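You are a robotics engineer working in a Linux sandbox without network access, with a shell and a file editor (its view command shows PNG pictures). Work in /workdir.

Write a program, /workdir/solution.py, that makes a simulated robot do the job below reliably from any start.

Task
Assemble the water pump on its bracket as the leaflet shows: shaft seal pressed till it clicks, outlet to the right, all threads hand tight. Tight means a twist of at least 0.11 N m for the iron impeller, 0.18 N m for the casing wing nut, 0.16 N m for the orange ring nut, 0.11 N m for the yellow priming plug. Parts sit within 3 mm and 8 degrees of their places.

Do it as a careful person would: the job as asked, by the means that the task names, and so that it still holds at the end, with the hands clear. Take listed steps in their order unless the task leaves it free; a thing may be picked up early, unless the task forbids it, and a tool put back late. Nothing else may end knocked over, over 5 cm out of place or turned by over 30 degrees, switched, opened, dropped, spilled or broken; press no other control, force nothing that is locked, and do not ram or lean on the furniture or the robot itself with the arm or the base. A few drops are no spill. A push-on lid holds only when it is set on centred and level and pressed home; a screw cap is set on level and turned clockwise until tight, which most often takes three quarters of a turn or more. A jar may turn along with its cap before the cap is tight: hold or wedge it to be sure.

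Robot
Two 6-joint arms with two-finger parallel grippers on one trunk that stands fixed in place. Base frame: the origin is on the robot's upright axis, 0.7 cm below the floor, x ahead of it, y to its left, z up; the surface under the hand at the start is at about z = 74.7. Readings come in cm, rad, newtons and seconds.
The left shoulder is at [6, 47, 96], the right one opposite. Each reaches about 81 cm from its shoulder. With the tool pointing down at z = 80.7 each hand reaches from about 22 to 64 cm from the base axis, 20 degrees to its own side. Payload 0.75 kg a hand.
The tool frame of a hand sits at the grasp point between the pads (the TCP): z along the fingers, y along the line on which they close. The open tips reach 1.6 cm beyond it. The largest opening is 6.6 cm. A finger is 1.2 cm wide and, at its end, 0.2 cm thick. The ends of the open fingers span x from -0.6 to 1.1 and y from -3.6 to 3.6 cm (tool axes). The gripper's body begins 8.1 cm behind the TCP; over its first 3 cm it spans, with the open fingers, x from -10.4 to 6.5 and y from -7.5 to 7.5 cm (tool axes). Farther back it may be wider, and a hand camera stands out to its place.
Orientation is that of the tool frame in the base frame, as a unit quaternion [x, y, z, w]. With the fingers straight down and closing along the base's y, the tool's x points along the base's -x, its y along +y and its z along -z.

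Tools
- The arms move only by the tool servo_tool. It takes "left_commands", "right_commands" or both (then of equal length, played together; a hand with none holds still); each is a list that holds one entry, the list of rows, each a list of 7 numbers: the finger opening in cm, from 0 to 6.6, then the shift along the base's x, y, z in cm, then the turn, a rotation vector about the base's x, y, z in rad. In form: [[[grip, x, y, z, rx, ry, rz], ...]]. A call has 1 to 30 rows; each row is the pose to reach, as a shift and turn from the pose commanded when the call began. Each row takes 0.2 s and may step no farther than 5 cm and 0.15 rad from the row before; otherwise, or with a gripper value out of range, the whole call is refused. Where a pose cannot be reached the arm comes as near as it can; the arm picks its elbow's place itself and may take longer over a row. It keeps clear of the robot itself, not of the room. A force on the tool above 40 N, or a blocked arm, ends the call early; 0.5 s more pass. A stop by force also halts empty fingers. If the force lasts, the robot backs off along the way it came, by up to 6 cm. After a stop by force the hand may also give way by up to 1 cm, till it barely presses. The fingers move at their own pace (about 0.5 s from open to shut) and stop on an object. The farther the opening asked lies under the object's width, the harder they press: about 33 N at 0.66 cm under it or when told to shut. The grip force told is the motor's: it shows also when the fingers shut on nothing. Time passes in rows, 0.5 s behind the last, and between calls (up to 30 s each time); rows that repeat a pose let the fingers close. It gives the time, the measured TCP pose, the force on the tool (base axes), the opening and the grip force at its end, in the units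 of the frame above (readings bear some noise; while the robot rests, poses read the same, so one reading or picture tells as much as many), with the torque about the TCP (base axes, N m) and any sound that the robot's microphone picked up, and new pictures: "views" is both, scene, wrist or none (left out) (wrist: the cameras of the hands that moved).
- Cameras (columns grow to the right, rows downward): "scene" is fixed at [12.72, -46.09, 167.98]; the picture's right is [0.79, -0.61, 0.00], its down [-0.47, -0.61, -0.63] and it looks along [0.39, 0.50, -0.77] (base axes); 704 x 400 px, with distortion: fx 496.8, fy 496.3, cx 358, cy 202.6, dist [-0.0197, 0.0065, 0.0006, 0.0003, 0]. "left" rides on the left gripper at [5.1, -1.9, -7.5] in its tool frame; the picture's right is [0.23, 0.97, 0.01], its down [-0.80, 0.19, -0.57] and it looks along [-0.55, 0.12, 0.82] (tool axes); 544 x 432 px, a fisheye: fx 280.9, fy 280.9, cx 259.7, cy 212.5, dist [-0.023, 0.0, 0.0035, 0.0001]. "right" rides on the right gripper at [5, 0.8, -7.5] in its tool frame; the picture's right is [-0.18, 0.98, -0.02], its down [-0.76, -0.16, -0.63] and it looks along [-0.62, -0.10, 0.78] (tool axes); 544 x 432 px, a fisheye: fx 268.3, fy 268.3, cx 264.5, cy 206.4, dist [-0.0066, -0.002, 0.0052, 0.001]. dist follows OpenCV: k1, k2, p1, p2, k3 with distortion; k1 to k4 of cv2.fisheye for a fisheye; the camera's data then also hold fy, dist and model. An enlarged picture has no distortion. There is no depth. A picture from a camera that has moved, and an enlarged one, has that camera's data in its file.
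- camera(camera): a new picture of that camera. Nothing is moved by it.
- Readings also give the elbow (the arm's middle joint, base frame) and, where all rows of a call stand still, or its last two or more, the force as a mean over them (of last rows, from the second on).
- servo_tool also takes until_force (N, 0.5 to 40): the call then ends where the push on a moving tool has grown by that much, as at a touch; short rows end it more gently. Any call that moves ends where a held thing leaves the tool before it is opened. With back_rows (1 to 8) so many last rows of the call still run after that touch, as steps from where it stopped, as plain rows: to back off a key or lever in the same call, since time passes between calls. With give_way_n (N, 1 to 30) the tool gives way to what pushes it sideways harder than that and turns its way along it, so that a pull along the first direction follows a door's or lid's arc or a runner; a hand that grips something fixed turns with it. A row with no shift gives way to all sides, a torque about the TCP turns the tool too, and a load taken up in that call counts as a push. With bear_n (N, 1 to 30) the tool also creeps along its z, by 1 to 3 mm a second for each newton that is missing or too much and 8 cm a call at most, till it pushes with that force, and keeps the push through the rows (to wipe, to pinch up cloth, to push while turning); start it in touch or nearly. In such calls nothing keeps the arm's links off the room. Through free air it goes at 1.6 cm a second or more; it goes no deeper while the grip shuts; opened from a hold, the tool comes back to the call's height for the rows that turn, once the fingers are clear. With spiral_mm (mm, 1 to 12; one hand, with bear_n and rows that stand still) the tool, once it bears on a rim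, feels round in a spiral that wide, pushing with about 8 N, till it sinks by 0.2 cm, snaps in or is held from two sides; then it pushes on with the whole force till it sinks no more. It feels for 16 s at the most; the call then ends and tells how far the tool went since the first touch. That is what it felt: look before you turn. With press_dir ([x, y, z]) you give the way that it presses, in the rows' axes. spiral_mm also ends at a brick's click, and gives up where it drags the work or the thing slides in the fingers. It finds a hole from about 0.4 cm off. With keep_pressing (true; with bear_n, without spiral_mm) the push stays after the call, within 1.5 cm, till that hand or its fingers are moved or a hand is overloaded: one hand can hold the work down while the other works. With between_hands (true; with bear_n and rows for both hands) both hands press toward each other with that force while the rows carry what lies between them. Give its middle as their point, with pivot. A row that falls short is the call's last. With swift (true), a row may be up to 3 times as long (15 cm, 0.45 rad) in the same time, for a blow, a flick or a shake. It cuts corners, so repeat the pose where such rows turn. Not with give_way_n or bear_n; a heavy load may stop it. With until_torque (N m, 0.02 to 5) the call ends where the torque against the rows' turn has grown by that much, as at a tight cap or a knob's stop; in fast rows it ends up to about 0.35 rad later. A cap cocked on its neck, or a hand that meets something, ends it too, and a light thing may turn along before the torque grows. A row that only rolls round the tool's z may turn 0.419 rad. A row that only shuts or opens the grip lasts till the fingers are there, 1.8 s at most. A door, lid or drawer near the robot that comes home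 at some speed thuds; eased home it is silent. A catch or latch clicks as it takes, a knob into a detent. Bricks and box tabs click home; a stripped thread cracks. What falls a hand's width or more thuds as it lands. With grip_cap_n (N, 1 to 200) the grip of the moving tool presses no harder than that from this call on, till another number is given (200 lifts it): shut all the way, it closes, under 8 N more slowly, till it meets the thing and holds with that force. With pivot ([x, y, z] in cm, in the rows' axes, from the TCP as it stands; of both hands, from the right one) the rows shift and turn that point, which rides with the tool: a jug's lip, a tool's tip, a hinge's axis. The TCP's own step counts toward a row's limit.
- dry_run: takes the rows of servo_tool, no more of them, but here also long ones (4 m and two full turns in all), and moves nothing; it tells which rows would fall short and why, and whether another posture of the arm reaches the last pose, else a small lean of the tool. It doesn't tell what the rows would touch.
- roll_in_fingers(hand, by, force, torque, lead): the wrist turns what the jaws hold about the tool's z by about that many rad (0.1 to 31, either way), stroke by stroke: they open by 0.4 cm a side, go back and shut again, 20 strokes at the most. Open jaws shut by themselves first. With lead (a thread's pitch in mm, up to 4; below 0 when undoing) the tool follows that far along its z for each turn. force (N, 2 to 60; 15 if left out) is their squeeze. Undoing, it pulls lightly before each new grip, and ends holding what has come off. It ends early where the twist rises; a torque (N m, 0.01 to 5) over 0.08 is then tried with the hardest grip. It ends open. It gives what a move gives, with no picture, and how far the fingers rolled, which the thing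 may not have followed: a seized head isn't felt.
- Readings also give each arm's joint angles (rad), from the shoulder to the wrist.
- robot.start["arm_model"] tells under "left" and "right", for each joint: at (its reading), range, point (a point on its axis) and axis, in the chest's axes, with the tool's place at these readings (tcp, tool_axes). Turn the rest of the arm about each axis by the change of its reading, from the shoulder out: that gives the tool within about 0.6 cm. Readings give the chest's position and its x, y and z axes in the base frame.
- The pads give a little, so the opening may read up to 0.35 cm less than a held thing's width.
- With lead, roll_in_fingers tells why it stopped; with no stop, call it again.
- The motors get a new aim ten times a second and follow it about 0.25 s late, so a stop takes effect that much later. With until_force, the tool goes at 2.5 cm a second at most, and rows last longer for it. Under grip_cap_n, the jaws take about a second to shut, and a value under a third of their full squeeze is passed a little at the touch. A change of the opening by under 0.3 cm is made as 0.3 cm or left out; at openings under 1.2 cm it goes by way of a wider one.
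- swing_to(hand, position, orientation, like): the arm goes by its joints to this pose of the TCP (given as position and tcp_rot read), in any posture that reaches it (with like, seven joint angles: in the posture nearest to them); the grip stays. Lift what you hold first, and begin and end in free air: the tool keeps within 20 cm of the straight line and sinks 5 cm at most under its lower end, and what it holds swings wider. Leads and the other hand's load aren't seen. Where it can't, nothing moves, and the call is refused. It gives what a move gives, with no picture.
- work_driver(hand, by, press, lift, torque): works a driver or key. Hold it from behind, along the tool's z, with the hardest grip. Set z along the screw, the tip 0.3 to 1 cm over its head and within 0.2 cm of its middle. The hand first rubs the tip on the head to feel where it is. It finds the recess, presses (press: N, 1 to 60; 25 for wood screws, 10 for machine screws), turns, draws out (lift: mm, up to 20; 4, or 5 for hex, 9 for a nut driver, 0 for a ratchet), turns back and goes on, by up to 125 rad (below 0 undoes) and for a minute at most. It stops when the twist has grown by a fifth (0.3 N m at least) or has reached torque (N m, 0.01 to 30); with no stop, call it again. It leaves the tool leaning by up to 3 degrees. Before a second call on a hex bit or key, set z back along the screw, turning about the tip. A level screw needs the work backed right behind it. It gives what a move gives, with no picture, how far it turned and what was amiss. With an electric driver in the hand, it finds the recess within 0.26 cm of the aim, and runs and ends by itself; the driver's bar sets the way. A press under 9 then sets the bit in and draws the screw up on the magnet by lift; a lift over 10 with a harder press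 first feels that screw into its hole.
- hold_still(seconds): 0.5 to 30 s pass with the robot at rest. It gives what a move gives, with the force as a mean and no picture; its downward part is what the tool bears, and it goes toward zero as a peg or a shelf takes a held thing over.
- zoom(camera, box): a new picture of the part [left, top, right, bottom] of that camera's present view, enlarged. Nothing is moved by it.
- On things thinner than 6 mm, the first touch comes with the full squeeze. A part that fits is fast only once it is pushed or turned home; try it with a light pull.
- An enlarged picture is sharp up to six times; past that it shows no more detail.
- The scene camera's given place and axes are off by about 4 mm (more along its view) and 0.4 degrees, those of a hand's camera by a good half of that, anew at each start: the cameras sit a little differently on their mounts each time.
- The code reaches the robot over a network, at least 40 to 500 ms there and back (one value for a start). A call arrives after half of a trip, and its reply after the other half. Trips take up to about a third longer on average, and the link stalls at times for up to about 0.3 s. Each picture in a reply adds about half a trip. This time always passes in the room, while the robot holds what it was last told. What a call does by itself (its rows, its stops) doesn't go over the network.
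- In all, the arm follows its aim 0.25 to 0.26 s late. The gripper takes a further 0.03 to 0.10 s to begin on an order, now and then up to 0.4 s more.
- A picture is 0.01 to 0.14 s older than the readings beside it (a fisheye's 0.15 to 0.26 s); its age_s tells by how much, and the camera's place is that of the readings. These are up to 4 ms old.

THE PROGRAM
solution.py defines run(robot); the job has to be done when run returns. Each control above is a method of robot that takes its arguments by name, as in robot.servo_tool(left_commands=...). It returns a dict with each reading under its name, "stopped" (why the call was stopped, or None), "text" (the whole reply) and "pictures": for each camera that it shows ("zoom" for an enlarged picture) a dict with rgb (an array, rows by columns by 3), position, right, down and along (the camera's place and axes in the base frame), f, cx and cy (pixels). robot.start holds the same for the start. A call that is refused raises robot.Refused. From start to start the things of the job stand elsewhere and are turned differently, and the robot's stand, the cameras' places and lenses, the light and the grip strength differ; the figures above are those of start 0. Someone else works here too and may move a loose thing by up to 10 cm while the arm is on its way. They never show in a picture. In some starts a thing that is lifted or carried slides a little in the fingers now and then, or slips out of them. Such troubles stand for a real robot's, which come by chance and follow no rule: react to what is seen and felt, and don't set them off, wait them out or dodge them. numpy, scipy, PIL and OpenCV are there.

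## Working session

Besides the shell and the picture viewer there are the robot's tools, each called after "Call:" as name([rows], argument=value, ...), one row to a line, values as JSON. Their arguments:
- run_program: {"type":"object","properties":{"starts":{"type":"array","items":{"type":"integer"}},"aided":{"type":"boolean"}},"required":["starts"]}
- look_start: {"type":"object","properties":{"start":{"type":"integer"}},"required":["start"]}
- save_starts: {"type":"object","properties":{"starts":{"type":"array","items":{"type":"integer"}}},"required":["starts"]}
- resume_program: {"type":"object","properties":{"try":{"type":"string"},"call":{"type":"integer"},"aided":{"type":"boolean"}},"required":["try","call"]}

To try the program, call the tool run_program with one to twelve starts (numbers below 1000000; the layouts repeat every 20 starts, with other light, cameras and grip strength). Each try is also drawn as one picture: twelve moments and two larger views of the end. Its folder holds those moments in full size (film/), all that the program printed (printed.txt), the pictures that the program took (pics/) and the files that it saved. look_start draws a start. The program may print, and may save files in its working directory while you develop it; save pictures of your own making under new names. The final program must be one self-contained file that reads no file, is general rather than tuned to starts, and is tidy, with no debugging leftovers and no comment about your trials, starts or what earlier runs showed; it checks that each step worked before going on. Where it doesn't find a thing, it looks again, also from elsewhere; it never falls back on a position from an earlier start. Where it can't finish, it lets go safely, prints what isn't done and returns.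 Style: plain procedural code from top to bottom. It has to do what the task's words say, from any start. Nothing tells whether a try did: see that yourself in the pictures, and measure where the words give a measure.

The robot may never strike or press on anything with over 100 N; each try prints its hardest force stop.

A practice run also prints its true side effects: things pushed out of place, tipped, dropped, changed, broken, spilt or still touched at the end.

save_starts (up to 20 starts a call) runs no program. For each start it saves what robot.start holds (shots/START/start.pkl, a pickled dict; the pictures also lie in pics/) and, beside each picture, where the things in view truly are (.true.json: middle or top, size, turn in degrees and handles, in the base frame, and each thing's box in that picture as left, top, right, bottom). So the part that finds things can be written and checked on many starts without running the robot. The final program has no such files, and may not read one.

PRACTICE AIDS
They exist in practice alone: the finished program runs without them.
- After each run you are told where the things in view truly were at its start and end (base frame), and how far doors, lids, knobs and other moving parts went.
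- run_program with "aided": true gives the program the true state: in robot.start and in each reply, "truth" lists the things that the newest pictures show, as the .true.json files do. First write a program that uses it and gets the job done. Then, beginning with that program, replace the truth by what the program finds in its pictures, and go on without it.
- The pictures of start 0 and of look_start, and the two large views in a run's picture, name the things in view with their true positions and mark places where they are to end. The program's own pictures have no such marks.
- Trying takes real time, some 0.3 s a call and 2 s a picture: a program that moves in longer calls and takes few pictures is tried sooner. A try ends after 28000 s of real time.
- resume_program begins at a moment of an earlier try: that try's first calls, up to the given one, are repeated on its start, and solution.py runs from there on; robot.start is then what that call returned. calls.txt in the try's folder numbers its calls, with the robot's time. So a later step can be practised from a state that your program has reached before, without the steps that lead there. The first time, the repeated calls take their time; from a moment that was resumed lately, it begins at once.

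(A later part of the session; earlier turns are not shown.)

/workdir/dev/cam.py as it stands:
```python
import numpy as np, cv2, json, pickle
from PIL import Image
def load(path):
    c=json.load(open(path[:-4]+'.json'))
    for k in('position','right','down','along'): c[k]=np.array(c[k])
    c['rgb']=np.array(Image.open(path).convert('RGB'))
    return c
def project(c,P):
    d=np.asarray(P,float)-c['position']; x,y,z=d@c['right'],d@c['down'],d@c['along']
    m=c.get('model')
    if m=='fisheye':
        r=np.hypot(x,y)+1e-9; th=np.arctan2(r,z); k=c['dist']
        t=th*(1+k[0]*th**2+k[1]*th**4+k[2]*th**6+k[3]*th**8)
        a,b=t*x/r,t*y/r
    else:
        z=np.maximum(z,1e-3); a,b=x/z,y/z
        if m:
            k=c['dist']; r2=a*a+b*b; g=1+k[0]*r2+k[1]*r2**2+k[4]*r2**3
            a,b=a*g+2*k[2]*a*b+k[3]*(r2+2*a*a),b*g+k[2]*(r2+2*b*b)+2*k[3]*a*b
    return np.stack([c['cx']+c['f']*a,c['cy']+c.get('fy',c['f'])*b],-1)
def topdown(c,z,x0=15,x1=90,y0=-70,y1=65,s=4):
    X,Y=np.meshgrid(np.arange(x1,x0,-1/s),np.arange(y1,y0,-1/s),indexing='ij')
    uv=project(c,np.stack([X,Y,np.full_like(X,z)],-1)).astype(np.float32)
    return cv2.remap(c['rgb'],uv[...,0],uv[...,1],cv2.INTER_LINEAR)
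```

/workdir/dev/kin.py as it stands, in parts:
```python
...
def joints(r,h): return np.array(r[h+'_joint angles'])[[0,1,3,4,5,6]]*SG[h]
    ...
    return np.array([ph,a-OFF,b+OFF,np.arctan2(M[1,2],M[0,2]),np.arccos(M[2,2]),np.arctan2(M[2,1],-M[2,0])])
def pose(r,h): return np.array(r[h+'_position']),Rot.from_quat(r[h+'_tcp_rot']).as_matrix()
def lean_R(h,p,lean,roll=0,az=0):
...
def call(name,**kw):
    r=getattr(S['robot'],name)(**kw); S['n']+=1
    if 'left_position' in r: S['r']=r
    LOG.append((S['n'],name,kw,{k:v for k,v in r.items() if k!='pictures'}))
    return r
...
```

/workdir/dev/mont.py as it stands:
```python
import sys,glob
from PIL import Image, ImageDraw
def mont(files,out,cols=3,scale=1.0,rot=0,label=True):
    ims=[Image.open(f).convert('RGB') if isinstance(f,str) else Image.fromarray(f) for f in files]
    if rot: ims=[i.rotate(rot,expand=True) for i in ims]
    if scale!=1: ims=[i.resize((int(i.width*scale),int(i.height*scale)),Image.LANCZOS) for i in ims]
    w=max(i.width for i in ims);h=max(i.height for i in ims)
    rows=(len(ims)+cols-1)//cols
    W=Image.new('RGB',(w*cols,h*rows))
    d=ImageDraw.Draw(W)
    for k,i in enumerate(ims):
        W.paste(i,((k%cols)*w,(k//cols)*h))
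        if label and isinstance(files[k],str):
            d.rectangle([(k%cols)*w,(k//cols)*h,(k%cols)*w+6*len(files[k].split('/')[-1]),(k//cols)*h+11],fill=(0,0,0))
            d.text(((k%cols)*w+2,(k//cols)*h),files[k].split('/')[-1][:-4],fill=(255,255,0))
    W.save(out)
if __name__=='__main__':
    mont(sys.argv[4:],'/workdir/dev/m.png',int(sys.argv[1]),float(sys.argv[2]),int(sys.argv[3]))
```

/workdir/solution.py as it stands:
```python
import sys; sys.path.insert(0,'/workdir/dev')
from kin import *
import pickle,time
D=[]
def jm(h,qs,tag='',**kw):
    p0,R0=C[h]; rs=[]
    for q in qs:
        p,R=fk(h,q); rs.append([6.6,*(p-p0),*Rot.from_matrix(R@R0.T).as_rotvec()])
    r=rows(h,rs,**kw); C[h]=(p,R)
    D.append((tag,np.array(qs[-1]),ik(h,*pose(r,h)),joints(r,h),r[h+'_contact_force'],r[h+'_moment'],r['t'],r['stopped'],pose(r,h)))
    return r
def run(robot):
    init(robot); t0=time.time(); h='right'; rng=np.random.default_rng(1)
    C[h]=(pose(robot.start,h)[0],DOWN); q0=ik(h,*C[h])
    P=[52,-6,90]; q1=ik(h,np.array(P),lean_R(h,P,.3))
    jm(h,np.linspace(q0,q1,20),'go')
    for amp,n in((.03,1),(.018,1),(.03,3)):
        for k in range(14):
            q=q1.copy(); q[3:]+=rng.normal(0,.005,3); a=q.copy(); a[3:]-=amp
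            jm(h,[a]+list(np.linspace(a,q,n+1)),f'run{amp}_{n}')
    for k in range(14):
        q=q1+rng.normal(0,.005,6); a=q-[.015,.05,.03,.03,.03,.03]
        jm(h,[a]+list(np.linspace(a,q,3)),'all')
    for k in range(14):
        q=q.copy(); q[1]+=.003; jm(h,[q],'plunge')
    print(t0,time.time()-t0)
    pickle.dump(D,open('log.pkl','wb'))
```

Call:
run_program(starts=[0,1,12,10])

```text
start 0: the program crashed; ended at 62 s after 44 calls; force stops 0; side effects: none; picture: runs/008_start0/film.png
truly, at the start (base frame, cm): brass shim middle [49.9, -13.3, 76.5], turned -85.0 degrees; cream diffuser middle [32.5, 10.5, 77.1], turned -14.0 degrees; red neck ring middle [24.3, 22.1, 75.0]; large casing gasket middle [59.7, -16.6, 76.6], turned -84.0 degrees; blue pump casing middle [57.8, 22.4, 78.0], turned -81.0 degrees; check valve middle [66.8, -36.0, 75.8], turned 68.0 degrees; grey hose tail middle [55.2, 40.3, 76.9], turned -66.0 degrees; green plug washer middle [46.4, -20.4, 75.8], turned -61.0 degrees; shaft seal middle [61.8, -25.5, 76.2], turned 6.0 degrees; iron impeller middle [42.5, 22.3, 76.0], turned -14.0 degrees; casing wing nut middle [36.0, -6.1, 75.4], turned 39.0 degrees; casing wing nut middle [38.0, -1.1, 75.4], turned 82.0 degrees; casing wing nut middle [37.4, -15.2, 75.4], turned 139.0 degrees; orange ring nut middle [39.5, 36.5, 75.7], turned 112.0 degrees; yellow priming plug middle [73.9, -21.5, 75.8], turned -130.0 degrees; yellow tee spanner middle [54.2, -37.1, 79.9], turned 8.0 degrees
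truly, at the end (base frame, cm): brass shim middle [49.9, -13.3, 76.5], turned -85.0 degrees; cream diffuser middle [32.5, 10.5, 77.1], turned -14.0 degrees; red neck ring middle [24.3, 22.1, 75.0]; large casing gasket middle [59.7, -16.6, 76.6], turned -84.0 degrees; blue pump casing middle [57.8, 22.4, 78.0], turned -81.0 degrees; check valve middle [66.8, -36.0, 75.8], turned 68.0 degrees; grey hose tail middle [55.2, 40.3, 76.9], turned -66.0 degrees; green plug washer middle [46.4, -20.4, 75.8], turned -61.0 degrees; shaft seal middle [61.8, -25.5, 76.2], turned 6.0 degrees; iron impeller middle [42.5, 22.3, 76.0], turned -14.0 degrees; casing wing nut middle [36.0, -6.1, 75.4], turned 39.0 degrees; casing wing nut middle [38.0, -1.1, 75.4], turned 82.0 degrees; casing wing nut middle [37.4, -15.2, 75.4], turned 139.0 degrees; orange ring nut middle [39.5, 36.5, 75.7], turned 112.0 degrees; yellow priming plug middle [73.9, -21.5, 75.8], turned -130.0 degrees; water pump leaflet middle [76.4, 13.8, 88.3], turned -84.0 degrees
Traceback (most recent call last):
  File "solution.py", line 23, in run
    jm(h,[a]+list(np.linspace(a,q,3)),'all')
    ~~^^^^^^^^^^^^^^^^^^^^^^^^^^^^^^^^^^^^^^
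  File "solution.py", line 9, in jm
    r=rows(h,rs,**kw); C[h]=(p,R)
  File "/workdir/dev/kin.py", line 37, in rows
    return call('servo_tool',**{h+'_commands':[[[float(v) for v in r] for r in rs]]},**kw)
  File "/workdir/dev/kin.py", line 32, in call
    r=getattr(S['robot'],name)(**kw); S['n']+=1
Refused: row 1 steps farther than a row can; nothing moved

start 1: the program crashed; ended at 62 s after 44 calls; force stops 0; side effects: none; picture: runs/008_start1/film.png
truly, at the start (base frame, cm): brass shim middle [49.8, -7.7, 74.9], turned -104.0 degrees; cream diffuser middle [63.1, 4.4, 76.3], turned 68.0 degrees; red neck ring middle [37.4, 43.7, 74.1]; large casing gasket middle [57.9, -12.2, 75.7], turned -92.0 degrees; blue pump casing middle [40.5, 30.1, 77.2], turned -32.0 degrees; check valve middle [70.8, -23.0, 74.9], turned 115.0 degrees; grey hose tail middle [61.9, 46.5, 76.0], turned -78.0 degrees; green plug washer middle [44.4, -13.3, 74.9], turned -91.0 degrees; shaft seal middle [37.4, -25.0, 74.4], turned 33.0 degrees; iron impeller middle [33.3, 15.9, 75.1], turned 90.0 degrees; casing wing nut middle [31.6, 3.4, 74.6], turned -93.0 degrees; casing wing nut middle [53.9, 1.0, 75.1], turned -48.0 degrees; casing wing nut middle [54.4, -27.1, 74.6], turned -163.0 degrees; orange ring nut middle [64.9, 27.5, 74.9], turned 127.0 degrees; yellow priming plug middle [34.4, -17.1, 74.9], turned -62.0 degrees; yellow tee spanner middle [46.2, -31.1, 79.2], turned -6.0 degrees
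truly, at the end (base frame, cm): brass shim middle [49.8, -7.7, 74.9], turned -104.0 degrees; cream diffuser middle [63.1, 4.4, 76.3], turned 68.0 degrees; red neck ring middle [37.4, 43.7, 74.1]; large casing gasket middle [57.9, -12.2, 75.7], turned -92.0 degrees; blue pump casing middle [40.5, 30.1, 77.2], turned -32.0 degrees; check valve middle [70.8, -23.0, 74.9], turned 115.0 degrees; grey hose tail middle [61.9, 46.5, 76.0], turned -78.0 degrees; green plug washer middle [44.4, -13.3, 74.9], turned -91.0 degrees; shaft seal middle [37.4, -25.0, 74.4], turned 33.0 degrees; iron impeller middle [33.3, 15.9, 75.1], turned 90.0 degrees; casing wing nut middle [31.6, 3.4, 74.6], turned -93.0 degrees; casing wing nut middle [53.9, 1.0, 75.1], turned -48.0 degrees; casing wing nut middle [54.4, -27.1, 74.6], turned -163.0 degrees; orange ring nut middle [64.9, 27.5, 74.9], turned 127.0 degrees; yellow priming plug middle [34.4, -17.1, 74.9], turned -62.0 degrees; yellow tee spanner middle [46.2, -31.1, 79.2], turned -6.0 degrees
Traceback (most recent call last):
  File "solution.py", line 23, in run
    jm(h,[a]+list(np.linspace(a,q,3)),'all')
    ~~^^^^^^^^^^^^^^^^^^^^^^^^^^^^^^^^^^^^^^
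  File "solution.py", line 9, in jm
    r=rows(h,rs,**kw); C[h]=(p,R)
  File "/workdir/dev/kin.py", line 37, in rows
    return call('servo_tool',**{h+'_commands':[[[float(v) for v in r] for r in rs]]},**kw)
  File "/workdir/dev/kin.py", line 32, in call
    r=getattr(S['robot'],name)(**kw); S['n']+=1
Refused: row 1 steps farther than a row can; nothing moved

start 12: the program crashed; ended at 64 s after 44 calls; force stops 0; side effects: none; picture: runs/008_start12/film.png
truly, at the start (base frame, cm): brass shim middle [43.5, -19.7, 75.0], turned -87.0 degrees; cream diffuser middle [29.8, 17.4, 76.4], turned -74.0 degrees; red neck ring middle [35.0, 34.3, 74.2]; large casing gasket middle [59.4, -19.9, 75.8], turned -87.0 degrees; blue pump casing middle [55.9, 14.0, 77.2], turned -20.0 degrees; check valve middle [63.3, -31.4, 75.1], turned 34.0 degrees; grey hose tail middle [36.6, 8.1, 76.1], turned 170.0 degrees; green plug washer middle [47.7, -18.8, 75.0], turned -84.0 degrees; shaft seal middle [74.6, -26.1, 74.5], turned -27.0 degrees; iron impeller middle [71.7, 32.9, 75.2], turned 20.0 degrees; casing wing nut middle [46.8, -25.1, 75.6], turned -158.0 degrees; casing wing nut middle [34.0, -3.8, 74.7], turned 72.0 degrees; casing wing nut middle [56.9, -10.2, 74.7], turned 107.0 degrees; orange ring nut middle [33.5, 28.1, 75.0], turned 3.0 degrees; yellow priming plug middle [42.7, 2.2, 75.6], turned -106.0 degrees; yellow tee spanner middle [51.1, -40.4, 79.1], turned 3.0 degrees
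truly, at the end (base frame, cm): brass shim middle [43.5, -19.7, 75.0], turned -87.0 degrees; cream diffuser middle [29.8, 17.4, 76.4], turned -74.0 degrees; red neck ring middle [35.0, 34.3, 74.2]; large casing gasket middle [59.4, -19.9, 75.8], turned -87.0 degrees; blue pump casing middle [55.9, 14.0, 77.2], turned -20.0 degrees; check valve middle [63.3, -31.4, 75.1], turned 34.0 degrees; grey hose tail middle [36.6, 8.1, 76.1], turned 170.0 degrees; green plug washer middle [47.7, -18.8, 75.0], turned -84.0 degrees; shaft seal middle [74.6, -26.1, 74.5], turned -27.0 degrees; iron impeller middle [71.7, 32.9, 75.2], turned 20.0 degrees; casing wing nut middle [46.8, -25.1, 75.6], turned -158.0 degrees; casing wing nut middle [34.0, -3.8, 74.7], turned 72.0 degrees; casing wing nut middle [56.9, -10.2, 74.7], turned 107.0 degrees; orange ring nut middle [33.5, 28.1, 75.0], turned 3.0 degrees; yellow priming plug middle [42.7, 2.2, 75.6], turned -106.0 degrees; water pump leaflet middle [77.8, 0.5, 86.7], turned -91.0 degrees
Traceback (most recent call last):
  File "solution.py", line 23, in run
    jm(h,[a]+list(np.linspace(a,q,3)),'all')
    ~~^^^^^^^^^^^^^^^^^^^^^^^^^^^^^^^^^^^^^^
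  File "solution.py", line 9, in jm
    r=rows(h,rs,**kw); C[h]=(p,R)
  File "/workdir/dev/kin.py", line 37, in rows
    return call('servo_tool',**{h+'_commands':[[[float(v) for v in r] for r in rs]]},**kw)
  File "/workdir/dev/kin.py", line 32, in call
    r=getattr(S['robot'],name)(**kw); S['n']+=1
Refused: row 1 steps farther than a row can; nothing moved

start 10: the program crashed; ended at 73 s after 44 calls; force stops 0; side effects: none; picture: runs/008_start10/film.png
truly, at the start (base frame, cm): brass shim middle [47.3, -22.2, 74.6], turned -110.0 degrees; cream diffuser middle [36.8, 6.5, 76.0], turned 136.0 degrees; red neck ring middle [34.6, 40.6, 73.8]; large casing gasket middle [59.3, -25.5, 75.4], turned -95.0 degrees; blue pump casing middle [57.3, 9.4, 76.8], turned -118.0 degrees; check valve middle [59.9, -43.8, 74.6], turned -44.0 degrees; grey hose tail middle [56.1, 42.0, 75.7], turned 59.0 degrees; green plug washer middle [46.2, -26.4, 74.6], turned -107.0 degrees; shaft seal middle [75.1, -38.0, 74.1], turned -33.0 degrees; iron impeller middle [31.4, 21.4, 74.8], turned 78.0 degrees; casing wing nut middle [64.8, -12.8, 74.3], turned -68.0 degrees; casing wing nut middle [41.0, -14.4, 74.3], turned -125.0 degrees; casing wing nut middle [36.2, -14.6, 74.3], turned 65.0 degrees; orange ring nut middle [49.9, 34.0, 74.6], turned -35.0 degrees; yellow priming plug middle [55.8, -14.4, 74.6], turned 3.0 degrees; yellow tee spanner middle [51.4, -45.3, 78.9], turned -1.0 degrees
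truly, at the end (base frame, cm): brass shim middle [47.3, -22.2, 74.6], turned -110.0 degrees; cream diffuser middle [36.8, 6.5, 76.0], turned 136.0 degrees; red neck ring middle [34.6, 40.6, 73.8]; large casing gasket middle [59.3, -25.5, 75.4], turned -95.0 degrees; blue pump casing middle [57.3, 9.4, 76.8], turned -118.0 degrees; check valve middle [59.9, -43.8, 74.6], turned -44.0 degrees; grey hose tail middle [56.1, 42.0, 75.7], turned 59.0 degrees; green plug washer middle [46.2, -26.4, 74.6], turned -107.0 degrees; shaft seal middle [75.1, -38.0, 74.1], turned -33.0 degrees; iron impeller middle [31.4, 21.4, 74.8], turned 78.0 degrees; casing wing nut middle [64.8, -12.8, 74.3], turned -68.0 degrees; casing wing nut middle [41.0, -14.4, 74.3], turned -125.0 degrees; casing wing nut middle [36.2, -14.6, 74.3], turned 65.0 degrees; orange ring nut middle [49.9, 34.0, 74.6], turned -35.0 degrees; yellow priming plug middle [55.8, -14.4, 74.6], turned 3.0 degrees; water pump leaflet middle [80.9, -11.7, 87.2], turned -85.0 degrees
Traceback (most recent call last):
  File "solution.py", line 23, in run
    jm(h,[a]+list(np.linspace(a,q,3)),'all')
    ~~^^^^^^^^^^^^^^^^^^^^^^^^^^^^^^^^^^^^^^
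  File "solution.py", line 9, in jm
    r=rows(h,rs,**kw); C[h]=(p,R)
  File "/workdir/dev/kin.py", line 37, in rows
    return call('servo_tool',**{h+'_commands':[[[float(v) for v in r] for r in rs]]},**kw)
  File "/workdir/dev/kin.py", line 32, in call
    r=getattr(S['robot'],name)(**kw); S['n']+=1
Refused: row 1 steps farther than a row can; nothing moved
```

```bash
cd /workdir; python3 - <<'E'
import pickle,glob,numpy as np,sys
sys.path.insert(0,'dev'); from kin import *
np.set_printoptions(precision=1,suppress=True,linewidth=220)
for f in sorted(glob.glob('runs/*/log.pkl'))[-4:]:
  D=pickle.load(open(f,'rb')); print(f,D[0][1])
  for t in dict.fromkeys(d[0] for d in D[1:]):
    E=[d for d in D if d[0]==t]; e=np.array([d[3]-d[1] for d in E])*1000
    ep=np.array([Rz(-d[1][0])@(d[8][0]-fk('right',d[1])[0]) for d in E])*10
    print(t,e.mean(0),e.std(0),ep.mean(0),ep.std(0))
  print(e[:,[1,2,4]].T)
E
```

```text
runs/005_start0/log.pkl servo_toolTraceback (most recent call last):
  File "<stdin>", line 7, in <module>
TypeError: unsupported operand type(s) for -: 'dict' and 'str'
```

```bash
cd /workdir; ls -l --time-style=full-iso runs/008_*/{solution.py,printed.txt} | awk '{print $7,$9}'; sed -i "s/jm(h,\[a\]+list(np.linspace(a,q,3)),'all')/jm(h,[(a+q)\/2,a]+list(np.linspace(a,q,3)),'all')/" solution.py
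```

```text
17:29:41.761894108 runs/008_start0/printed.txt
17:28:53.791644008 runs/008_start0/solution.py
17:29:39.599291962 runs/008_start1/printed.txt
17:28:52.301832022 runs/008_start1/solution.py
17:29:46.308563591 runs/008_start10/printed.txt
17:28:51.932753898 runs/008_start10/solution.py
17:29:41.924526595 runs/008_start12/printed.txt
17:28:51.540678998 runs/008_start12/solution.py
```

Call:
run_program(starts=[0,12])

```text
start 0: the program ran to its end; ended at 96 s after 71 calls; force stops 0; side effects: none; picture: runs/009_start0/film.png
truly, at the start (base frame, cm): brass shim middle [49.9, -13.3, 76.5], turned -85.0 degrees; cream diffuser middle [32.5, 10.5, 77.1], turned -14.0 degrees; red neck ring middle [24.3, 22.1, 75.0]; large casing gasket middle [59.7, -16.6, 76.6], turned -84.0 degrees; blue pump casing middle [57.8, 22.4, 78.0], turned -81.0 degrees; check valve middle [66.8, -36.0, 75.8], turned 68.0 degrees; grey hose tail middle [55.2, 40.3, 76.9], turned -66.0 degrees; green plug washer middle [46.4, -20.4, 75.8], turned -61.0 degrees; shaft seal middle [61.8, -25.5, 76.2], turned 6.0 degrees; iron impeller middle [42.5, 22.3, 76.0], turned -14.0 degrees; casing wing nut middle [36.0, -6.1, 75.4], turned 39.0 degrees; casing wing nut middle [38.0, -1.1, 75.4], turned 82.0 degrees; casing wing nut middle [37.4, -15.2, 75.4], turned 139.0 degrees; orange ring nut middle [39.5, 36.5, 75.7], turned 112.0 degrees; yellow priming plug middle [73.9, -21.5, 75.8], turned -130.0 degrees; yellow tee spanner middle [54.2, -37.1, 79.9], turned 8.0 degrees
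truly, at the end (base frame, cm): brass shim middle [49.9, -13.3, 76.5], turned -85.0 degrees; cream diffuser middle [32.5, 10.5, 77.1], turned -14.0 degrees; red neck ring middle [24.3, 22.1, 75.0]; large casing gasket middle [59.7, -16.6, 76.6], turned -84.0 degrees; blue pump casing middle [57.8, 22.4, 78.0], turned -81.0 degrees; check valve middle [66.8, -36.0, 75.8], turned 68.0 degrees; grey hose tail middle [55.2, 40.3, 76.9], turned -66.0 degrees; green plug washer middle [46.4, -20.4, 75.8], turned -61.0 degrees; shaft seal middle [61.8, -25.5, 76.2], turned 6.0 degrees; iron impeller middle [42.5, 22.3, 76.0], turned -14.0 degrees; casing wing nut middle [36.0, -6.1, 75.4], turned 39.0 degrees; casing wing nut middle [38.0, -1.1, 75.4], turned 82.0 degrees; casing wing nut middle [37.4, -15.2, 75.4], turned 139.0 degrees; orange ring nut middle [39.5, 36.5, 75.7], turned 112.0 degrees; yellow priming plug middle [73.9, -21.5, 75.8], turned -130.0 degrees; water pump leaflet middle [76.4, 13.8, 88.3], turned -84.0 degrees
1799084007.1008878 69.97055244445801

start 12: the program ran to its end; ended at 100 s after 71 calls; force stops 0; side effects: none; picture: runs/009_start12/film.png
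truly, at the start (base frame, cm): brass shim middle [43.5, -19.7, 75.0], turned -87.0 degrees; cream diffuser middle [29.8, 17.4, 76.4], turned -74.0 degrees; red neck ring middle [35.0, 34.3, 74.2]; large casing gasket middle [59.4, -19.9, 75.8], turned -87.0 degrees; blue pump casing middle [55.9, 14.0, 77.2], turned -20.0 degrees; check valve middle [63.3, -31.4, 75.1], turned 34.0 degrees; grey hose tail middle [36.6, 8.1, 76.1], turned 170.0 degrees; green plug washer middle [47.7, -18.8, 75.0], turned -84.0 degrees; shaft seal middle [74.6, -26.1, 74.5], turned -27.0 degrees; iron impeller middle [71.7, 32.9, 75.2], turned 20.0 degrees; casing wing nut middle [46.8, -25.1, 75.6], turned -158.0 degrees; casing wing nut middle [34.0, -3.8, 74.7], turned 72.0 degrees; casing wing nut middle [56.9, -10.2, 74.7], turned 107.0 degrees; orange ring nut middle [33.5, 28.1, 75.0], turned 3.0 degrees; yellow priming plug middle [42.7, 2.2, 75.6], turned -106.0 degrees; yellow tee spanner middle [51.1, -40.4, 79.1], turned 3.0 degrees
truly, at the end (base frame, cm): brass shim middle [43.5, -19.7, 75.0], turned -87.0 degrees; cream diffuser middle [29.8, 17.4, 76.4], turned -74.0 degrees; red neck ring middle [35.0, 34.3, 74.2]; large casing gasket middle [59.4, -19.9, 75.8], turned -87.0 degrees; blue pump casing middle [55.9, 14.0, 77.2], turned -20.0 degrees; check valve middle [63.3, -31.4, 75.1], turned 34.0 degrees; grey hose tail middle [36.6, 8.1, 76.1], turned 170.0 degrees; green plug washer middle [47.7, -18.8, 75.0], turned -84.0 degrees; shaft seal middle [74.6, -26.1, 74.5], turned -27.0 degrees; iron impeller middle [71.7, 32.9, 75.2], turned 20.0 degrees; casing wing nut middle [46.8, -25.1, 75.6], turned -158.0 degrees; casing wing nut middle [34.0, -3.8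, 74.7], turned 72.0 degrees; casing wing nut middle [56.9, -10.2, 74.7], turned 107.0 degrees; orange ring nut middle [33.5, 28.1, 75.0], turned 3.0 degrees; yellow priming plug middle [42.7, 2.2, 75.6], turned -106.0 degrees; water pump leaflet middle [77.8, 0.5, 86.7], turned -91.0 degrees
1799083996.2787564 74.44211530685425
```

```bash
cd /workdir; python3 - <<'E'
import pickle,glob,numpy as np,sys
sys.path.insert(0,'dev'); from kin import *
np.set_printoptions(precision=1,suppress=True,linewidth=220)
for f in sorted(glob.glob('runs/*/log.pkl'))[-2:]:
  D=pickle.load(open(f,'rb')); print(f,D[0][1])
  for t in dict.fromkeys(d[0] for d in D[1:]):
    E=[d for d in D if d[0]==t]; e=np.array([d[3]-d[1] for d in E])*1000
    ep=np.array([Rz(-d[1][0])@(d[8][0]-fk('right',d[1])[0]) for d in E])*10
    print(t,e.mean(0),e.std(0),ep.mean(0),ep.std(0))
  print(e[:,[1,2,4]].T)
E
```

```text
runs/009_start0/log.pkl [ 0.7  0.8  0.9 -0.   1.2 -0. ]
run0.03_1 [ -0.6  12.5 -19.   -0.4  21.5 -11.8] [0.9 1.5 2.4 2.4 4.2 2.7] [-0.5 -0.6 -1.9] [0.5 0.5 0.4]
run0.018_1 [ -1.1  14.4 -18.7   1.8  21.9 -14.6] [1.  1.3 5.4 1.9 3.8 3. ] [-0.9 -0.2 -3.4] [0.9 0.4 1.4]
run0.03_3 [ -1.7  14.5 -16.1   0.5  21.4 -11.9] [0.7 1.  6.3 1.5 5.  2. ] [-1.4 -0.7 -4.6] [1.  0.3 2. ]
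all [ -1.5   7.9 -27.3   0.2  25.2 -11.1] [ 2.4  5.2 11.4  1.9  6.3  4.6] [ 0.8 -1.1  3.5] [1.3 1.4 1.8]
plunge [ -0.6   5.4 -17.1  -0.3  23.5  -7.5] [0.  3.1 3.6 0.  2.7 0. ] [-1.  -0.7  1.5] [0.5 0.1 1.3]
[[  7.9   7.9   4.9   5.9   4.9   1.9  10.9   7.9   5.9   2.9   8.9   3.9   0.9  -0.1]
 [-22.2 -22.2 -18.2 -17.2 -17.2 -17.2 -20.2 -20.2 -20.2 -10.2 -15.2 -13.2 -13.2 -13.2]
 [ 23.   24.   23.   24.   26.   23.   28.   26.   26.   16.   24.   23.   23.   21. ]]
runs/009_start12/log.pkl [ 0.7  0.8  0.9 -0.   1.2 -0. ]
run0.03_1 [  0.   15.8 -15.1  -3.3  16.7  -9.2] [0.  0.  3.6 2.2 5.2 2.7] [-0.8 -0.9 -5.3] [0.7 0.4 1.3]
run0.018_1 [  0.   15.8 -12.5  -1.5  16.4  -8.6] [0.  0.  2.7 2.1 4.3 2.5] [-1.4 -0.6 -6.5] [0.8 0.4 0.8]
run0.03_3 [  0.   15.8 -14.3  -1.7  19.1 -11. ] [0.  0.  4.  2.1 3.7 3.2] [-1.5 -0.5 -5.9] [1.  0.4 1.3]
all [ -0.7   4.5 -17.4  -1.7  16.2  -8.6] [ 1.8  5.9 10.8  2.   6.5  2.8] [ 0.5 -0.7  2.7] [0.9 0.9 1. ]
plunge [ -0.6   4.7 -10.5   0.7  19.2  -7.5] [0.  4.4 3.3 0.  4.6 0. ] [-1.6 -0.4 -0.4] [0.5 0.1 2. ]
[[ -3.1  -2.1  10.9  10.9   7.9   9.9   6.9   3.9   4.9   6.9   3.9   3.9   0.9  -0.1]
 [ -6.2  -3.2 -15.2 -18.2 -12.2 -10.2 -10.2 -10.2 -10.2 -10.2 -10.2 -10.2 -10.2 -10.2]
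 [ 17.   10.   28.   28.   19.   23.   23.   19.   17.   17.   17.   17.   17.   17. ]]
```

```bash
cd /workdir; cat > dev/fiterr2.py <<'E'
import sys,glob; sys.path.insert(0,'/workdir/dev')
from cam import *; from kin import *
from scipy.optimize import least_squares
np.set_printoptions(precision=2,suppress=True,linewidth=170)
V,X=pickle.load(open(sys.argv[1]+'/ba.pkl','rb'))
for v in V:
    h=v['h']; p,R=pose(v['r'],h); v['q']=joints(v['r'],h); v['p'],v['Rr']=p,R
    v['Rc']=R.T@v['R']; v['tc']=R.T@(v['c']['position']-p)
    p,R=fk(h,v['q']); v['Rc2']=R.T@v['R']; v['tc2']=R.T@(v['c']['position']-p)
MT={}
for h in('left','right'):
    W=[v for v in V if v['h']==h]
    for s in('','2'):
        t=np.array([v['tc'+s] for v in W]); R=Rot.from_matrix([v['Rc'+s] for v in W]); print(h,s,t.mean(0),t.std(0)*10,(R*R.mean().inv()).as_rotvec().std(0)*1000)
    MT[h]=t.mean(0),R.mean().as_matrix()
for src in('pose','joint','cam'):
  for v in V:
    h=v['h']; R=v['R']@MT[h][1].T; R=Rot.from_matrix(R).as_matrix()
    v['qq']={'pose':ik(h,v['p'],v['Rr']),'joint':v['q'],'cam':ik(h,v['c']['position']-R@MT[h][0],R)}[src]
    if v['qq'] is None: v['qq']=v['q']
  def res(x):
    G=Rot.from_rotvec(x[:3]).as_matrix(); o=[]
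    for v in V:
        h=v['h'];y=x[7:].reshape(2,-1)[int(h=='right')]
        p,R=fk(h,v['qq']+y[:6])
        C=p+R@(MT[h][0]+y[9:12]); Rc=R@Rot.from_rotvec(y[6:9]).as_matrix()@MT[h][1]
        m=np.array([45,0,100]); Ct=G@(v['Ct']-m)*(1+x[6])+m+x[3:6]; A=Rz(-v['q'][0])
        o.append(np.r_[A@Rot.from_matrix(G@v['Rt']@Rc.T).as_rotvec()*1000,A@(Ct-C)*10])
    return np.array(o)
  pr=np.r_[np.full(7,100.),np.tile(np.r_[[.01]*3,[.05]*3,[.004]*3,[.25]*3],2)]
  r=least_squares(lambda x:np.r_[(res(x)/[1.5,1.5,1.5,.6,.6,.6]).ravel(),x/pr],np.zeros(7+24),loss='soft_l1',max_nfev=25,x_scale=pr.clip(0,.1))
  e=res(r.x); print(src,e.std(0),r.x[:7])
  for y in r.x[7:].reshape(2,-1): print(' off',np.degrees(y[:6]),'camrot',np.degrees(y[6:9]),'camt',y[9:12])
for h in('left','right'):
    k=[i for i,v in enumerate(V) if v['h']==h]; Q=np.array([V[i]['q'] for i in k]); sg=np.sign(np.diff(Q,axis=0)); E=e[k]
    print(h,E.std(0));print(np.c_[np.corrcoef(E[1:].T,sg.T)[:6,6:],np.corrcoef(E.T,Q.T)[:6,6:]])
E
python3 dev/fiterr2.py runs/005_start0
```

```text
left  [ 5.11 -1.99 -7.62] [0.15 0.12 0.14] [0.83 0.79 0.71]
left 2 [ 5.12 -2.   -7.62] [0.26 0.27 0.32] [0.83 0.75 0.95]
right  [ 4.96  0.68 -7.52] [0.19 0.18 0.13] [0.62 0.97 0.94]
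right 2 [ 4.96  0.69 -7.51] [0.25 0.37 0.29] [0.9  0.83 0.73]
pose [1.68 1.72 2.17 0.28 0.7  0.74] [ 0.   -0.03 -0.01  0.55  0.27 -0.01  0.02]
 off [ 0.2  -0.13 -0.07  0.45 -1.28 -1.02] camrot [-0.14 -0.31 -0.01] camt [-0.26  0.15  0.28]
 off [-0.43  0.09 -0.43  1.73 -1.89  3.26] camrot [0.02 0.02 0.01] camt [ 0.07  0.1  -0.09]
joint [1.42 1.87 2.05 0.35 0.78 0.84] [ 0.   -0.03 -0.01  0.53  0.24  0.01  0.02]
 off [ 0.16 -0.18 -0.07  0.49 -1.27 -1.15] camrot [-0.15 -0.33 -0.01] camt [-0.26  0.16  0.29]
 off [-0.44  0.04 -0.33  1.74 -1.97  3.27] camrot [ 0.05 -0.04  0.01] camt [ 0.07  0.1  -0.1 ]
cam [1.44 1.53 1.95 0.3  0.73 0.73] [ 0.   -0.03 -0.01  0.55  0.27 -0.04  0.02]
 off [ 0.2  -0.14 -0.07  0.49 -1.27 -1.1 ] camrot [-0.15 -0.35 -0.01] camt [-0.26  0.15  0.3 ]
 off [-0.42  0.08 -0.42  1.75 -1.93  3.3 ] camrot [ 0.05 -0.04  0.01] camt [ 0.07  0.1  -0.05]
left [1.63 1.48 1.5  0.16 0.24 0.89]
[[ 0.44  0.08 -0.03  0.13  0.01  0.12  0.67  0.13 -0.24  0.11  0.38  0.11]
 [-0.08 -0.12  0.08 -0.17 -0.04  0.07 -0.05 -0.21  0.34 -0.26 -0.29  0.15]
 [ 0.26 -0.19  0.14  0.02 -0.17  0.32  0.41 -0.29  0.36 -0.09 -0.29  0.36]
 [-0.24 -0.38  0.3   0.07 -0.04  0.06 -0.28 -0.15  0.18  0.21 -0.17  0.13]
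 [-0.23 -0.16  0.06 -0.03 -0.07  0.22 -0.06 -0.34  0.28  0.14 -0.06  0.02]
 [-0.23  0.12 -0.12  0.18  0.19 -0.3  -0.3   0.33 -0.4   0.07  0.32 -0.2 ]]
right [1.22 1.57 2.32 0.39 1.01 0.51]
[[-0.43  0.27 -0.24 -0.08  0.39 -0.05 -0.42  0.21 -0.26 -0.07  0.39 -0.2 ]
 [ 0.35 -0.23  0.19 -0.39 -0.25 -0.22  0.25 -0.32  0.38  0.06 -0.34 -0.28]
 [ 0.15 -0.06 -0.05  0.1  -0.08  0.44  0.11  0.19 -0.25 -0.17  0.05  0.5 ]
 [-0.01 -0.27  0.33  0.02 -0.25  0.01  0.   -0.13  0.13 -0.15 -0.15  0.19]
 [-0.16  0.12 -0.13  0.22  0.2   0.21 -0.03  0.46 -0.52 -0.03  0.43  0.39]
 [-0.05 -0.11  0.06  0.33 -0.19  0.07  0.04  0.17 -0.21  0.02  0.07  0.27]]
```

```bash
cd /workdir; mkdir -p dev/src; cat > dev/src/10_geometry.py <<'E'
"""Assemble the water pump on its bracket with two arms and their hand cameras.

Lengths are in cm, angles in rad, and a pose is a 4 x 4 matrix in the base frame.
"""
import cv2
import numpy as np
from numpy.linalg import inv, norm
from scipy import ndimage, sparse
from scipy.sparse.csgraph import connected_components
from scipy.spatial import ConvexHull
from scipy.spatial.transform import Rotation

cv2.setNumThreads(1)

HANDS = ("left", "right")
OTHER = {"left": "right", "right": "left"}
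UP = np.array([0.0, 0.0, 1.0])

LINK = {}    # the robot and its latest readings
ARM = {}     # per hand: calibration, commanded pose and grip
ROOM = {}    # bench height, size of the kit, obstacles
BODY = {}    # per thing: its kind, its pose and the hand that holds it


# ---------------------------------------------------------------- geometry

def frame(turn=(0, 0, 0), shift=(0, 0, 0)):
    """Pose(s) from rotation vector(s) and shift(s)."""
    turn, shift = np.broadcast_arrays(np.asarray(turn, float), np.asarray(shift, float))
    pose = np.zeros(turn.shape[:-1] + (4, 4))
    matrix = Rotation.from_rotvec(turn.reshape(-1, 3).copy()).as_matrix()
    pose[..., :3, :3] = matrix.reshape(turn.shape + (3,))
    pose[..., :3, 3] = shift
    pose[..., 3, 3] = 1
    return pose


def spin(axis, angle):
    """Pose(s) turned about the x (0), y (1) or z (2) axis."""
    angle = np.asarray(angle, float)
    i, j = (axis + 1) % 3, (axis + 2) % 3
    pose = np.zeros(angle.shape + (4, 4)) + np.eye(4)
    pose[..., i, i] = pose[..., j, j] = np.cos(angle)
    pose[..., j, i] = np.sin(angle)
    pose[..., i, j] = -np.sin(angle)
    return pose


def shifted(pose, shift):
    return frame(shift=shift) @ pose


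def nudged(pose, twist):
    """The pose turned about its own origin by twist[:3] and shifted by twist[3:]."""
    twist = np.asarray(twist, float)
    result = frame(twist[..., :3]) @ pose
    result[..., :3, 3] = pose[..., :3, 3] + twist[..., 3:]
    return result


def twist_between(start, end):
    """The twist that nudges start into end."""
    turn = end[..., :3, :3] @ np.swapaxes(start[..., :3, :3], -1, -2)
    return np.concatenate([Rotation.from_matrix(turn).as_rotvec(), end[..., :3, 3] - start[..., :3, 3]], -1)


def carry_points(pose, points):
    return np.asarray(points, float) @ np.swapaxes(pose[..., :3, :3], -1, -2) + (
        pose[:3, 3] if pose.ndim == 2 else pose[..., None, :3, 3])


def unit(vectors):
    return vectors / (norm(vectors, axis=-1, keepdims=True) + 1e-12)


def wrapped(angle, period=2 * np.pi):
    return (angle + period / 2) % period - period / 2


def yaw_of(pose):
    return np.arctan2(pose[..., 1, 0], pose[..., 0, 0])


def tilt_of(pose):
    return np.arccos(np.clip(pose[..., 2, 2], -1, 1))


def combinations(*values):
    """Every combination of the values, as one flat array for each."""
    return [grid.ravel() for grid in np.meshgrid(*values, indexing="ij")]


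# ---------------------------------------------------------------- arms

UPPER_ARM, FOREARM, TOOL_LENGTH, ELBOW_CRANK = 30.585, 30.0, 19.98, 0.196
FULL_OPEN = 6.6


def forward(hand, joints):
    """Tool pose(s) for six joint angles, counted alike for both arms."""
    waist, shoulder, elbow, twist, pitch, roll = np.moveaxis(np.asarray(joints, float), -1, 0)
    return (frame(shift=ARM[hand]["shoulder"]) @ spin(2, waist) @ spin(1, shoulder + ELBOW_CRANK)
            @ frame(shift=UP * UPPER_ARM) @ spin(1, elbow - ELBOW_CRANK) @ frame(shift=UP * FOREARM)
            @ spin(2, twist) @ spin(1, pitch) @ spin(2, roll) @ frame(shift=UP * TOOL_LENGTH))


def wrist_offset(hand, tool):
    return tool[..., :3, 3] - TOOL_LENGTH * tool[..., :3, 2] - ARM[hand]["shoulder"]


def inverse(hand, tool):
    """Joint angles for tool pose(s); the arm is stretched where the pose is too far."""
    wrist = wrist_offset(hand, tool)
    cosine = (np.sum(wrist ** 2, -1) - UPPER_ARM ** 2 - FOREARM ** 2) / (2 * UPPER_ARM * FOREARM)
    bend = np.arccos(np.clip(cosine, -1, 1))
    waist = np.arctan2(wrist[..., 1], wrist[..., 0])
    lift = (np.arctan2(norm(wrist[..., :2], axis=-1), wrist[..., 2])
            - np.arctan2(FOREARM * np.sin(bend), UPPER_ARM + FOREARM * np.cos(bend)))
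    rest = spin(1, -lift - bend) @ spin(2, -waist) @ tool
    return np.stack([waist, lift - ELBOW_CRANK, bend + ELBOW_CRANK,
                     np.arctan2(rest[..., 1, 2], rest[..., 0, 2]), tilt_of(rest),
                     np.arctan2(rest[..., 2, 1], -rest[..., 2, 0])], -1)


def heading(hand, point):
    """Direction from the shoulder to the point(s), seen from above."""
    offset = np.asarray(point)[..., :2] - ARM[hand]["shoulder"][:2]
    return np.arctan2(offset[..., 1], offset[..., 0])


def leaning(point, direction, lean, roll=0.0):
    """Tool pose(s) at the point with the fingers leaning from straight down toward the direction."""
    return frame(shift=point) @ spin(2, direction) @ spin(1, np.pi - np.asarray(lean)) @ spin(2, roll)


def command(name, **arguments):
    reply = getattr(LINK["robot"], name)(**arguments)
    if "left_position" in reply:
        LINK["readings"] = reply
    return reply


def read_pose(hand):
    """The tool pose as the motors tell it."""
    readings = LINK["readings"]
    return frame(Rotation.from_quat(readings[hand + "_tcp_rot"]).as_rotvec(), readings[hand + "_position"])


def gap_of(hand):
    return LINK["readings"][hand + "_finger_gap"]


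def with_offsets(hand, pose, offsets):
    joints = inverse(hand, pose)
    return forward(hand, joints + offsets) @ inv(forward(hand, joints)) @ pose


def tool_pose(hand):
    """Where the tool truly is."""
    return with_offsets(hand, read_pose(hand), ARM[hand]["offsets"])


def as_read(hand, pose):
    """What the motors read when the tool truly is at the pose(s)."""
    return with_offsets(hand, pose, -ARM[hand]["offsets"])


def begin(robot):
    start = robot.start
    LINK.update(robot=robot, readings=start)
    for hand in HANDS:
        lens = {key: value for key, value in start["pictures"][hand].items() if key != "rgb"}
        ARM[hand] = dict(shoulder=np.add(start["chest position"], start["arm_model"][hand]["point"][1]),
                         offsets=np.zeros(6), grip=FULL_OPEN, aim=read_pose(hand), lens=lens,
                         size=start["pictures"][hand]["rgb"].shape[1::-1],
                         mount=inv(read_pose(hand)) @ given_pose(lens))


# ---------------------------------------------------------------- cameras

def given_pose(picture):
    axes = np.column_stack([picture["right"], picture["down"], picture["along"]])
    return frame(Rotation.from_matrix(axes).as_rotvec(), picture["position"])


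def fisheye_gain(view, angle):
    return 1 + sum(k * angle ** (2 * n + 2) for n, k in enumerate(view["dist"]))


def project(view, points):
    """Pixels of base-frame points in a hand picture or an enlarged one."""
    local = carry_points(inv(view["pose"]), points)
    if view.get("model") == "fisheye":
        radius = norm(local[..., :2], axis=-1, keepdims=True) + 1e-9
        angle = np.arctan2(radius, local[..., 2:])
        flat = local[..., :2] / radius * angle * fisheye_gain(view, np.minimum(angle, 1.3))
    else:
        flat = local[..., :2] / np.maximum(local[..., 2:], 1e-3)
    return flat * [view["f"], view.get("fy", view["f"])] + [view["cx"], view["cy"]]


def lens_rays(view, pixels):
    """Unit rays through the pixels, in the camera's own axes."""
    flat = (np.asarray(pixels, float) - [view["cx"], view["cy"]]) / [view["f"], view.get("fy", view["f"])]
    radius = norm(flat, axis=-1, keepdims=True) + 1e-9
    angle = np.arctan(radius)
    if view.get("model") == "fisheye":
        for _ in range(6):
            angle = radius / fisheye_gain(view, angle)
    return np.concatenate([flat / radius * np.sin(angle), np.cos(angle)], -1)


def camera_now(hand):
    return dict(ARM[hand]["lens"], pose=tool_pose(hand) @ ARM[hand]["mount"])


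def as_view(camera, picture):
    """A picture with its camera's true pose and the state of both grippers."""
    view = dict(picture, camera=camera, grippers={hand: (tool_pose(hand), gap_of(hand)) for hand in HANDS})
    if camera in HANDS:
        view.update(pose=camera_now(camera)["pose"], read=read_pose(camera))
    else:
        view.update(pose=given_pose(picture))
    return view


def snapshot(hand):
    return as_view(hand, command("camera", camera=hand)["pictures"][hand])


def close_up(hand, points, margin=0.5):
    """An enlarged picture that holds the points and a margin around them."""
    around = np.reshape(points, (-1, 1, 3)) + margin * np.vstack([np.eye(3), -np.eye(3)])
    size = np.array(ARM[hand]["size"])
    pixels = np.clip(project(camera_now(hand), around.reshape(-1, 3)), 0, size)
    half = np.clip(np.ptp(pixels, axis=0).max() / 2, 40, size.min() / 2)
    middle = np.clip((pixels.min(0) + pixels.max(0)) / 2, half, size - half)
    box = [int(value) for value in np.r_[middle - half, middle + half]]
    return as_view(hand, command("zoom", camera=hand, box=box)["pictures"]["zoom"])
E
cat > dev/src/20_motion.py <<'E'


# ---------------------------------------------------------------- motion

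def play(hand, aims, grip=None, **options):
    """Command a run of poses (as the motors read them), one a row."""
    arm = ARM[hand]
    if grip is not None:
        arm["grip"] = float(np.clip(grip, 0, FULL_OPEN))
    aims = np.reshape(aims, (-1, 4, 4))
    for first in range(0, len(aims), 30):
        part = aims[first:first + 30]
        rows = [[arm["grip"], *twist[3:], *twist[:3]] for twist in twist_between(arm["aim"], part).tolist()]
        reply = command("servo_tool", **{hand + "_commands": [rows]}, **options)
        arm["aim"] = read_pose(hand) if reply["stopped"] else part[-1]
        if reply["stopped"]:
            break
    return reply


def paced(poses, pace):
    """Thin a dense run of poses out to rows of at most that many cm, easing in and out."""
    steps = twist_between(poses[:-1], poses[1:])
    cost = np.maximum(norm(steps[:, :3], axis=1) / 0.13, norm(steps[:, 3:], axis=1) / pace)
    along = np.r_[0, np.cumsum(cost)]
    ease = min(0.4, along[-1] / 3)
    marks = np.linspace(ease, along[-1] - ease, int(np.ceil(along[-1] - 2 * ease)) + 1)
    return poses[np.r_[np.searchsorted(along, marks) if along[-1] > 0.5 else [], len(poses) - 1].astype(int)]


def joint_path(hand, start, end, count=400):
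    return forward(hand, np.linspace(inverse(hand, start), inverse(hand, end), count))


def swing(hand, goal, grip=None, pace=4.0):
    """Go to a true pose by the joints."""
    return play(hand, paced(joint_path(hand, ARM[hand]["aim"], as_read(hand, goal)), pace), grip)


def park(hand):
    point = ARM[hand]["shoulder"] + [24, 0, 6]
    swing(hand, leaning(point, 0.0, 0.1))
E
cat > dev/src/30_calib.py <<'E'


# ---------------------------------------------------------------- self-calibration

# x, y to the hand's own side, z, lean, direction of the lean from straight out, roll
SURVEY = [(33, 18, 96, 0.00, 0.0, -0.6), (34, 2, 95, 0.10, 0.0, 0.7), (42, 4, 99, 0.25, -1.2, 1.3),
          (50, 3, 95, 0.35, 0.6, -0.4), (47, 16, 100, 0.25, 1.3, -1.2), (58, 16, 94, 0.30, -0.3, 0.3),
          (44, 28, 94, 0.00, 0.0, 1.5), (58, 28, 99, 0.20, 0.0, -1.3), (62, 38, 94, 0.25, -0.9, -0.4),
          (50, 44, 98, 0.30, 1.2, 0.0), (34, 42, 96, 0.15, 0.0, -1.6), (32, 30, 98, 0.35, 0.0, 0.2)]


def survey(hand):
    """Pictures of the hand's half of the bench from many sides."""
    side = 1 if hand == "left" else -1
    views = []
    for x, y, z, lean, direction, roll in SURVEY:
        point = np.array([x, side * y, z], float)
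        swing(hand, leaning(point, heading(hand, point) - side * direction, lean, -side * roll), FULL_OPEN)
        command("hold_still", seconds=0.5)
        views.append(snapshot(hand))
    park(hand)
    return views
E
cat > dev/devtail.py <<'E'


# ---------------------------------------------------------------- dev only
import pickle, time, traceback, sys, os, zlib
np.set_printoptions(precision=2, suppress=True, linewidth=170)
DEV = dict(n=0, t0=time.time(), log=None, truth={}, pics=0)
_command = command
def command(name, **arguments):
    reply = _command(name, **arguments)
    DEV['n'] += 1
    DEV['pics'] += len(reply.get('pictures') or {})
    if reply.get('truth'): DEV['truth'] = reply['truth']
    if DEV['log']:
        slim = {k: v for k, v in reply.items() if k != 'pictures'}
        slim['pictures'] = {c: {a: b for a, b in p.items() if a != 'rgb'} for c, p in (reply.get('pictures') or {}).items()}
        pickle.dump((DEV['n'], name, arguments, slim), DEV['log']); DEV['log'].flush()
    return reply
def say(*a):
    line = ' '.join(f'{x:.2f}' if isinstance(x, float) else str(x) for x in a)
    if DEV.get('out'):
        DEV['out'].write(f"[{DEV['n']} {LINK['readings']['t']:.0f}s] {line}\n"); DEV['out'].flush()
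    else: print(line)
def pack(v):
    return dict({k: x for k, x in v.items() if k not in ('rgb', 'cache')}, jpg=cv2.imencode('.png', v['rgb'])[1])
def run(robot):
    DEV['log'] = open('log.pkl', 'wb'); DEV['out'] = open('out.txt', 'w'); DEV['truth'] = robot.start.get('truth')
    pickle.dump(robot.start, DEV['log'])
    try:
        experiment(robot)
    except BaseException:
        say(traceback.format_exc()); print(traceback.format_exc()[-400:])
    print(f"real {time.time()-DEV['t0']:.0f} cpu {time.process_time():.0f} pics {DEV['pics']}")
E
cat > dev/build.sh <<'E'
#!/bin/bash
# usage: build.sh [experiment file]  (no argument: final program)
cd /workdir
if [ -z "$1" ]; then cat dev/src/*.py > solution.py; else (echo 'import os; os.environ["OPENBLAS_NUM_THREADS"]="1"'; cat dev/src/*.py dev/devtail.py "$@") > solution.py; fi
(echo 'import os; os.environ["OPENBLAS_NUM_THREADS"]="1"'; cat dev/src/*.py dev/devtail.py dev/offline.py) > dev/lib.py
python3 -m py_compile solution.py
E
chmod +x dev/build.sh
cat > dev/offline.py <<'E'

import glob, json
sys.path.insert(0, '/workdir/dev')
from mont import mont
def unpack(v): return dict(v, rgb=cv2.imdecode(v['jpg'], 1))
def readlog(run):
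    f = open(run + '/log.pkl', 'rb'); out = []
    while True:
        try: out.append(pickle.load(f))
        except Exception: return out
class Fake:
    def __init__(s, start): s.start = start
def truth_of(k):
    d = {}
    for c in ('scene', 'left', 'right'):
        for t in json.load(open(f'/workdir/shots/{k%20}/pics/000_{c}.true.json'))['things']: d[(t['name'], tuple(t['centre']))] = t
    return list(d.values())
E
cat > dev/e1.py <<'E'
def experiment(robot):
    begin(robot)
    park('right')
    views = survey('left') + survey('right')
    sc = [as_view('scene', command('camera', camera='scene')['pictures']['scene'])]
    pickle.dump([pack(v) for v in views + sc], open('views.pkl', 'wb'))
E
dev/build.sh dev/e1.py; cd dev; python3 - <<'E'
from lib import *
begin(Fake(pickle.load(open('../shots/0/start.pkl','rb'))))
hand='right';side=-1
for x, y, z, lean, direction, roll in SURVEY:
    point = np.array([x, side * y, z], float)
    T=leaning(point, heading(hand, point) - side * direction, lean, -side * roll)
    print(inverse(hand,T),norm(wrist_offset(hand,T)).round(1),abs(forward(hand,inverse(hand,T))-T).max()<1e-9)
print(inverse('left',read_pose('left')),LINK['readings']['left_joint angles'])
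for k in (5,20,40,3): print(pickle.load(open(f'../shots/{k}/start.pkl','rb'))['right_joint angles'])
E
```

```text
[ 0.82  0.17  1.69  0.    1.28 -0.6 ] 44.4 True
[ 1.01  0.57  1.11 -0.    1.36  0.7 ] 54.4 True
[ 0.96  0.75  0.67 -0.24  1.65  2.56] 58.9 True
[ 0.72  0.88  0.59  0.22  1.4  -1.08] 59.4 True
[ 0.55  0.53  1.02  0.25  1.54 -2.6 ] 55.5 True
[ 0.57  0.76  0.84 -0.1   1.27  0.65] 57.5 True
[ 0.46  0.28  1.61 -0.    1.26  1.5 ] 46.1 True
[ 0.35  0.58  0.97  0.    1.39 -1.3 ] 56.1 True
[ 0.23  0.7   0.93 -0.21  1.37  0.6 ] 56.5 True
[-0.06  0.24  1.55  0.3   1.29 -1.41] 47.3 True
[ 0.18 -0.28  2.22  0.    1.06 -1.6 ] 32.2 True
[ 0.58 -0.34  2.23  0.    0.9   0.2 ] 31.9 True
[-0.9   0.25  1.32  0.    1.59 -0.9 ] [0.899, 0.248, 0.0, 1.319, 0.0, 1.592, 0.895]
[-0.867, 0.035, 0.0, 1.63, -0.003, 1.506, -0.866]
[-0.686, 0.387, 0.0, 1.272, -0.003, 1.499, -0.682]
[-0.684, 0.031, 0.0, 1.571, -0.002, 1.567, -0.682]
[0.204, 0.126, 0.0, 1.415, -0.003, 1.614, 0.201]
```

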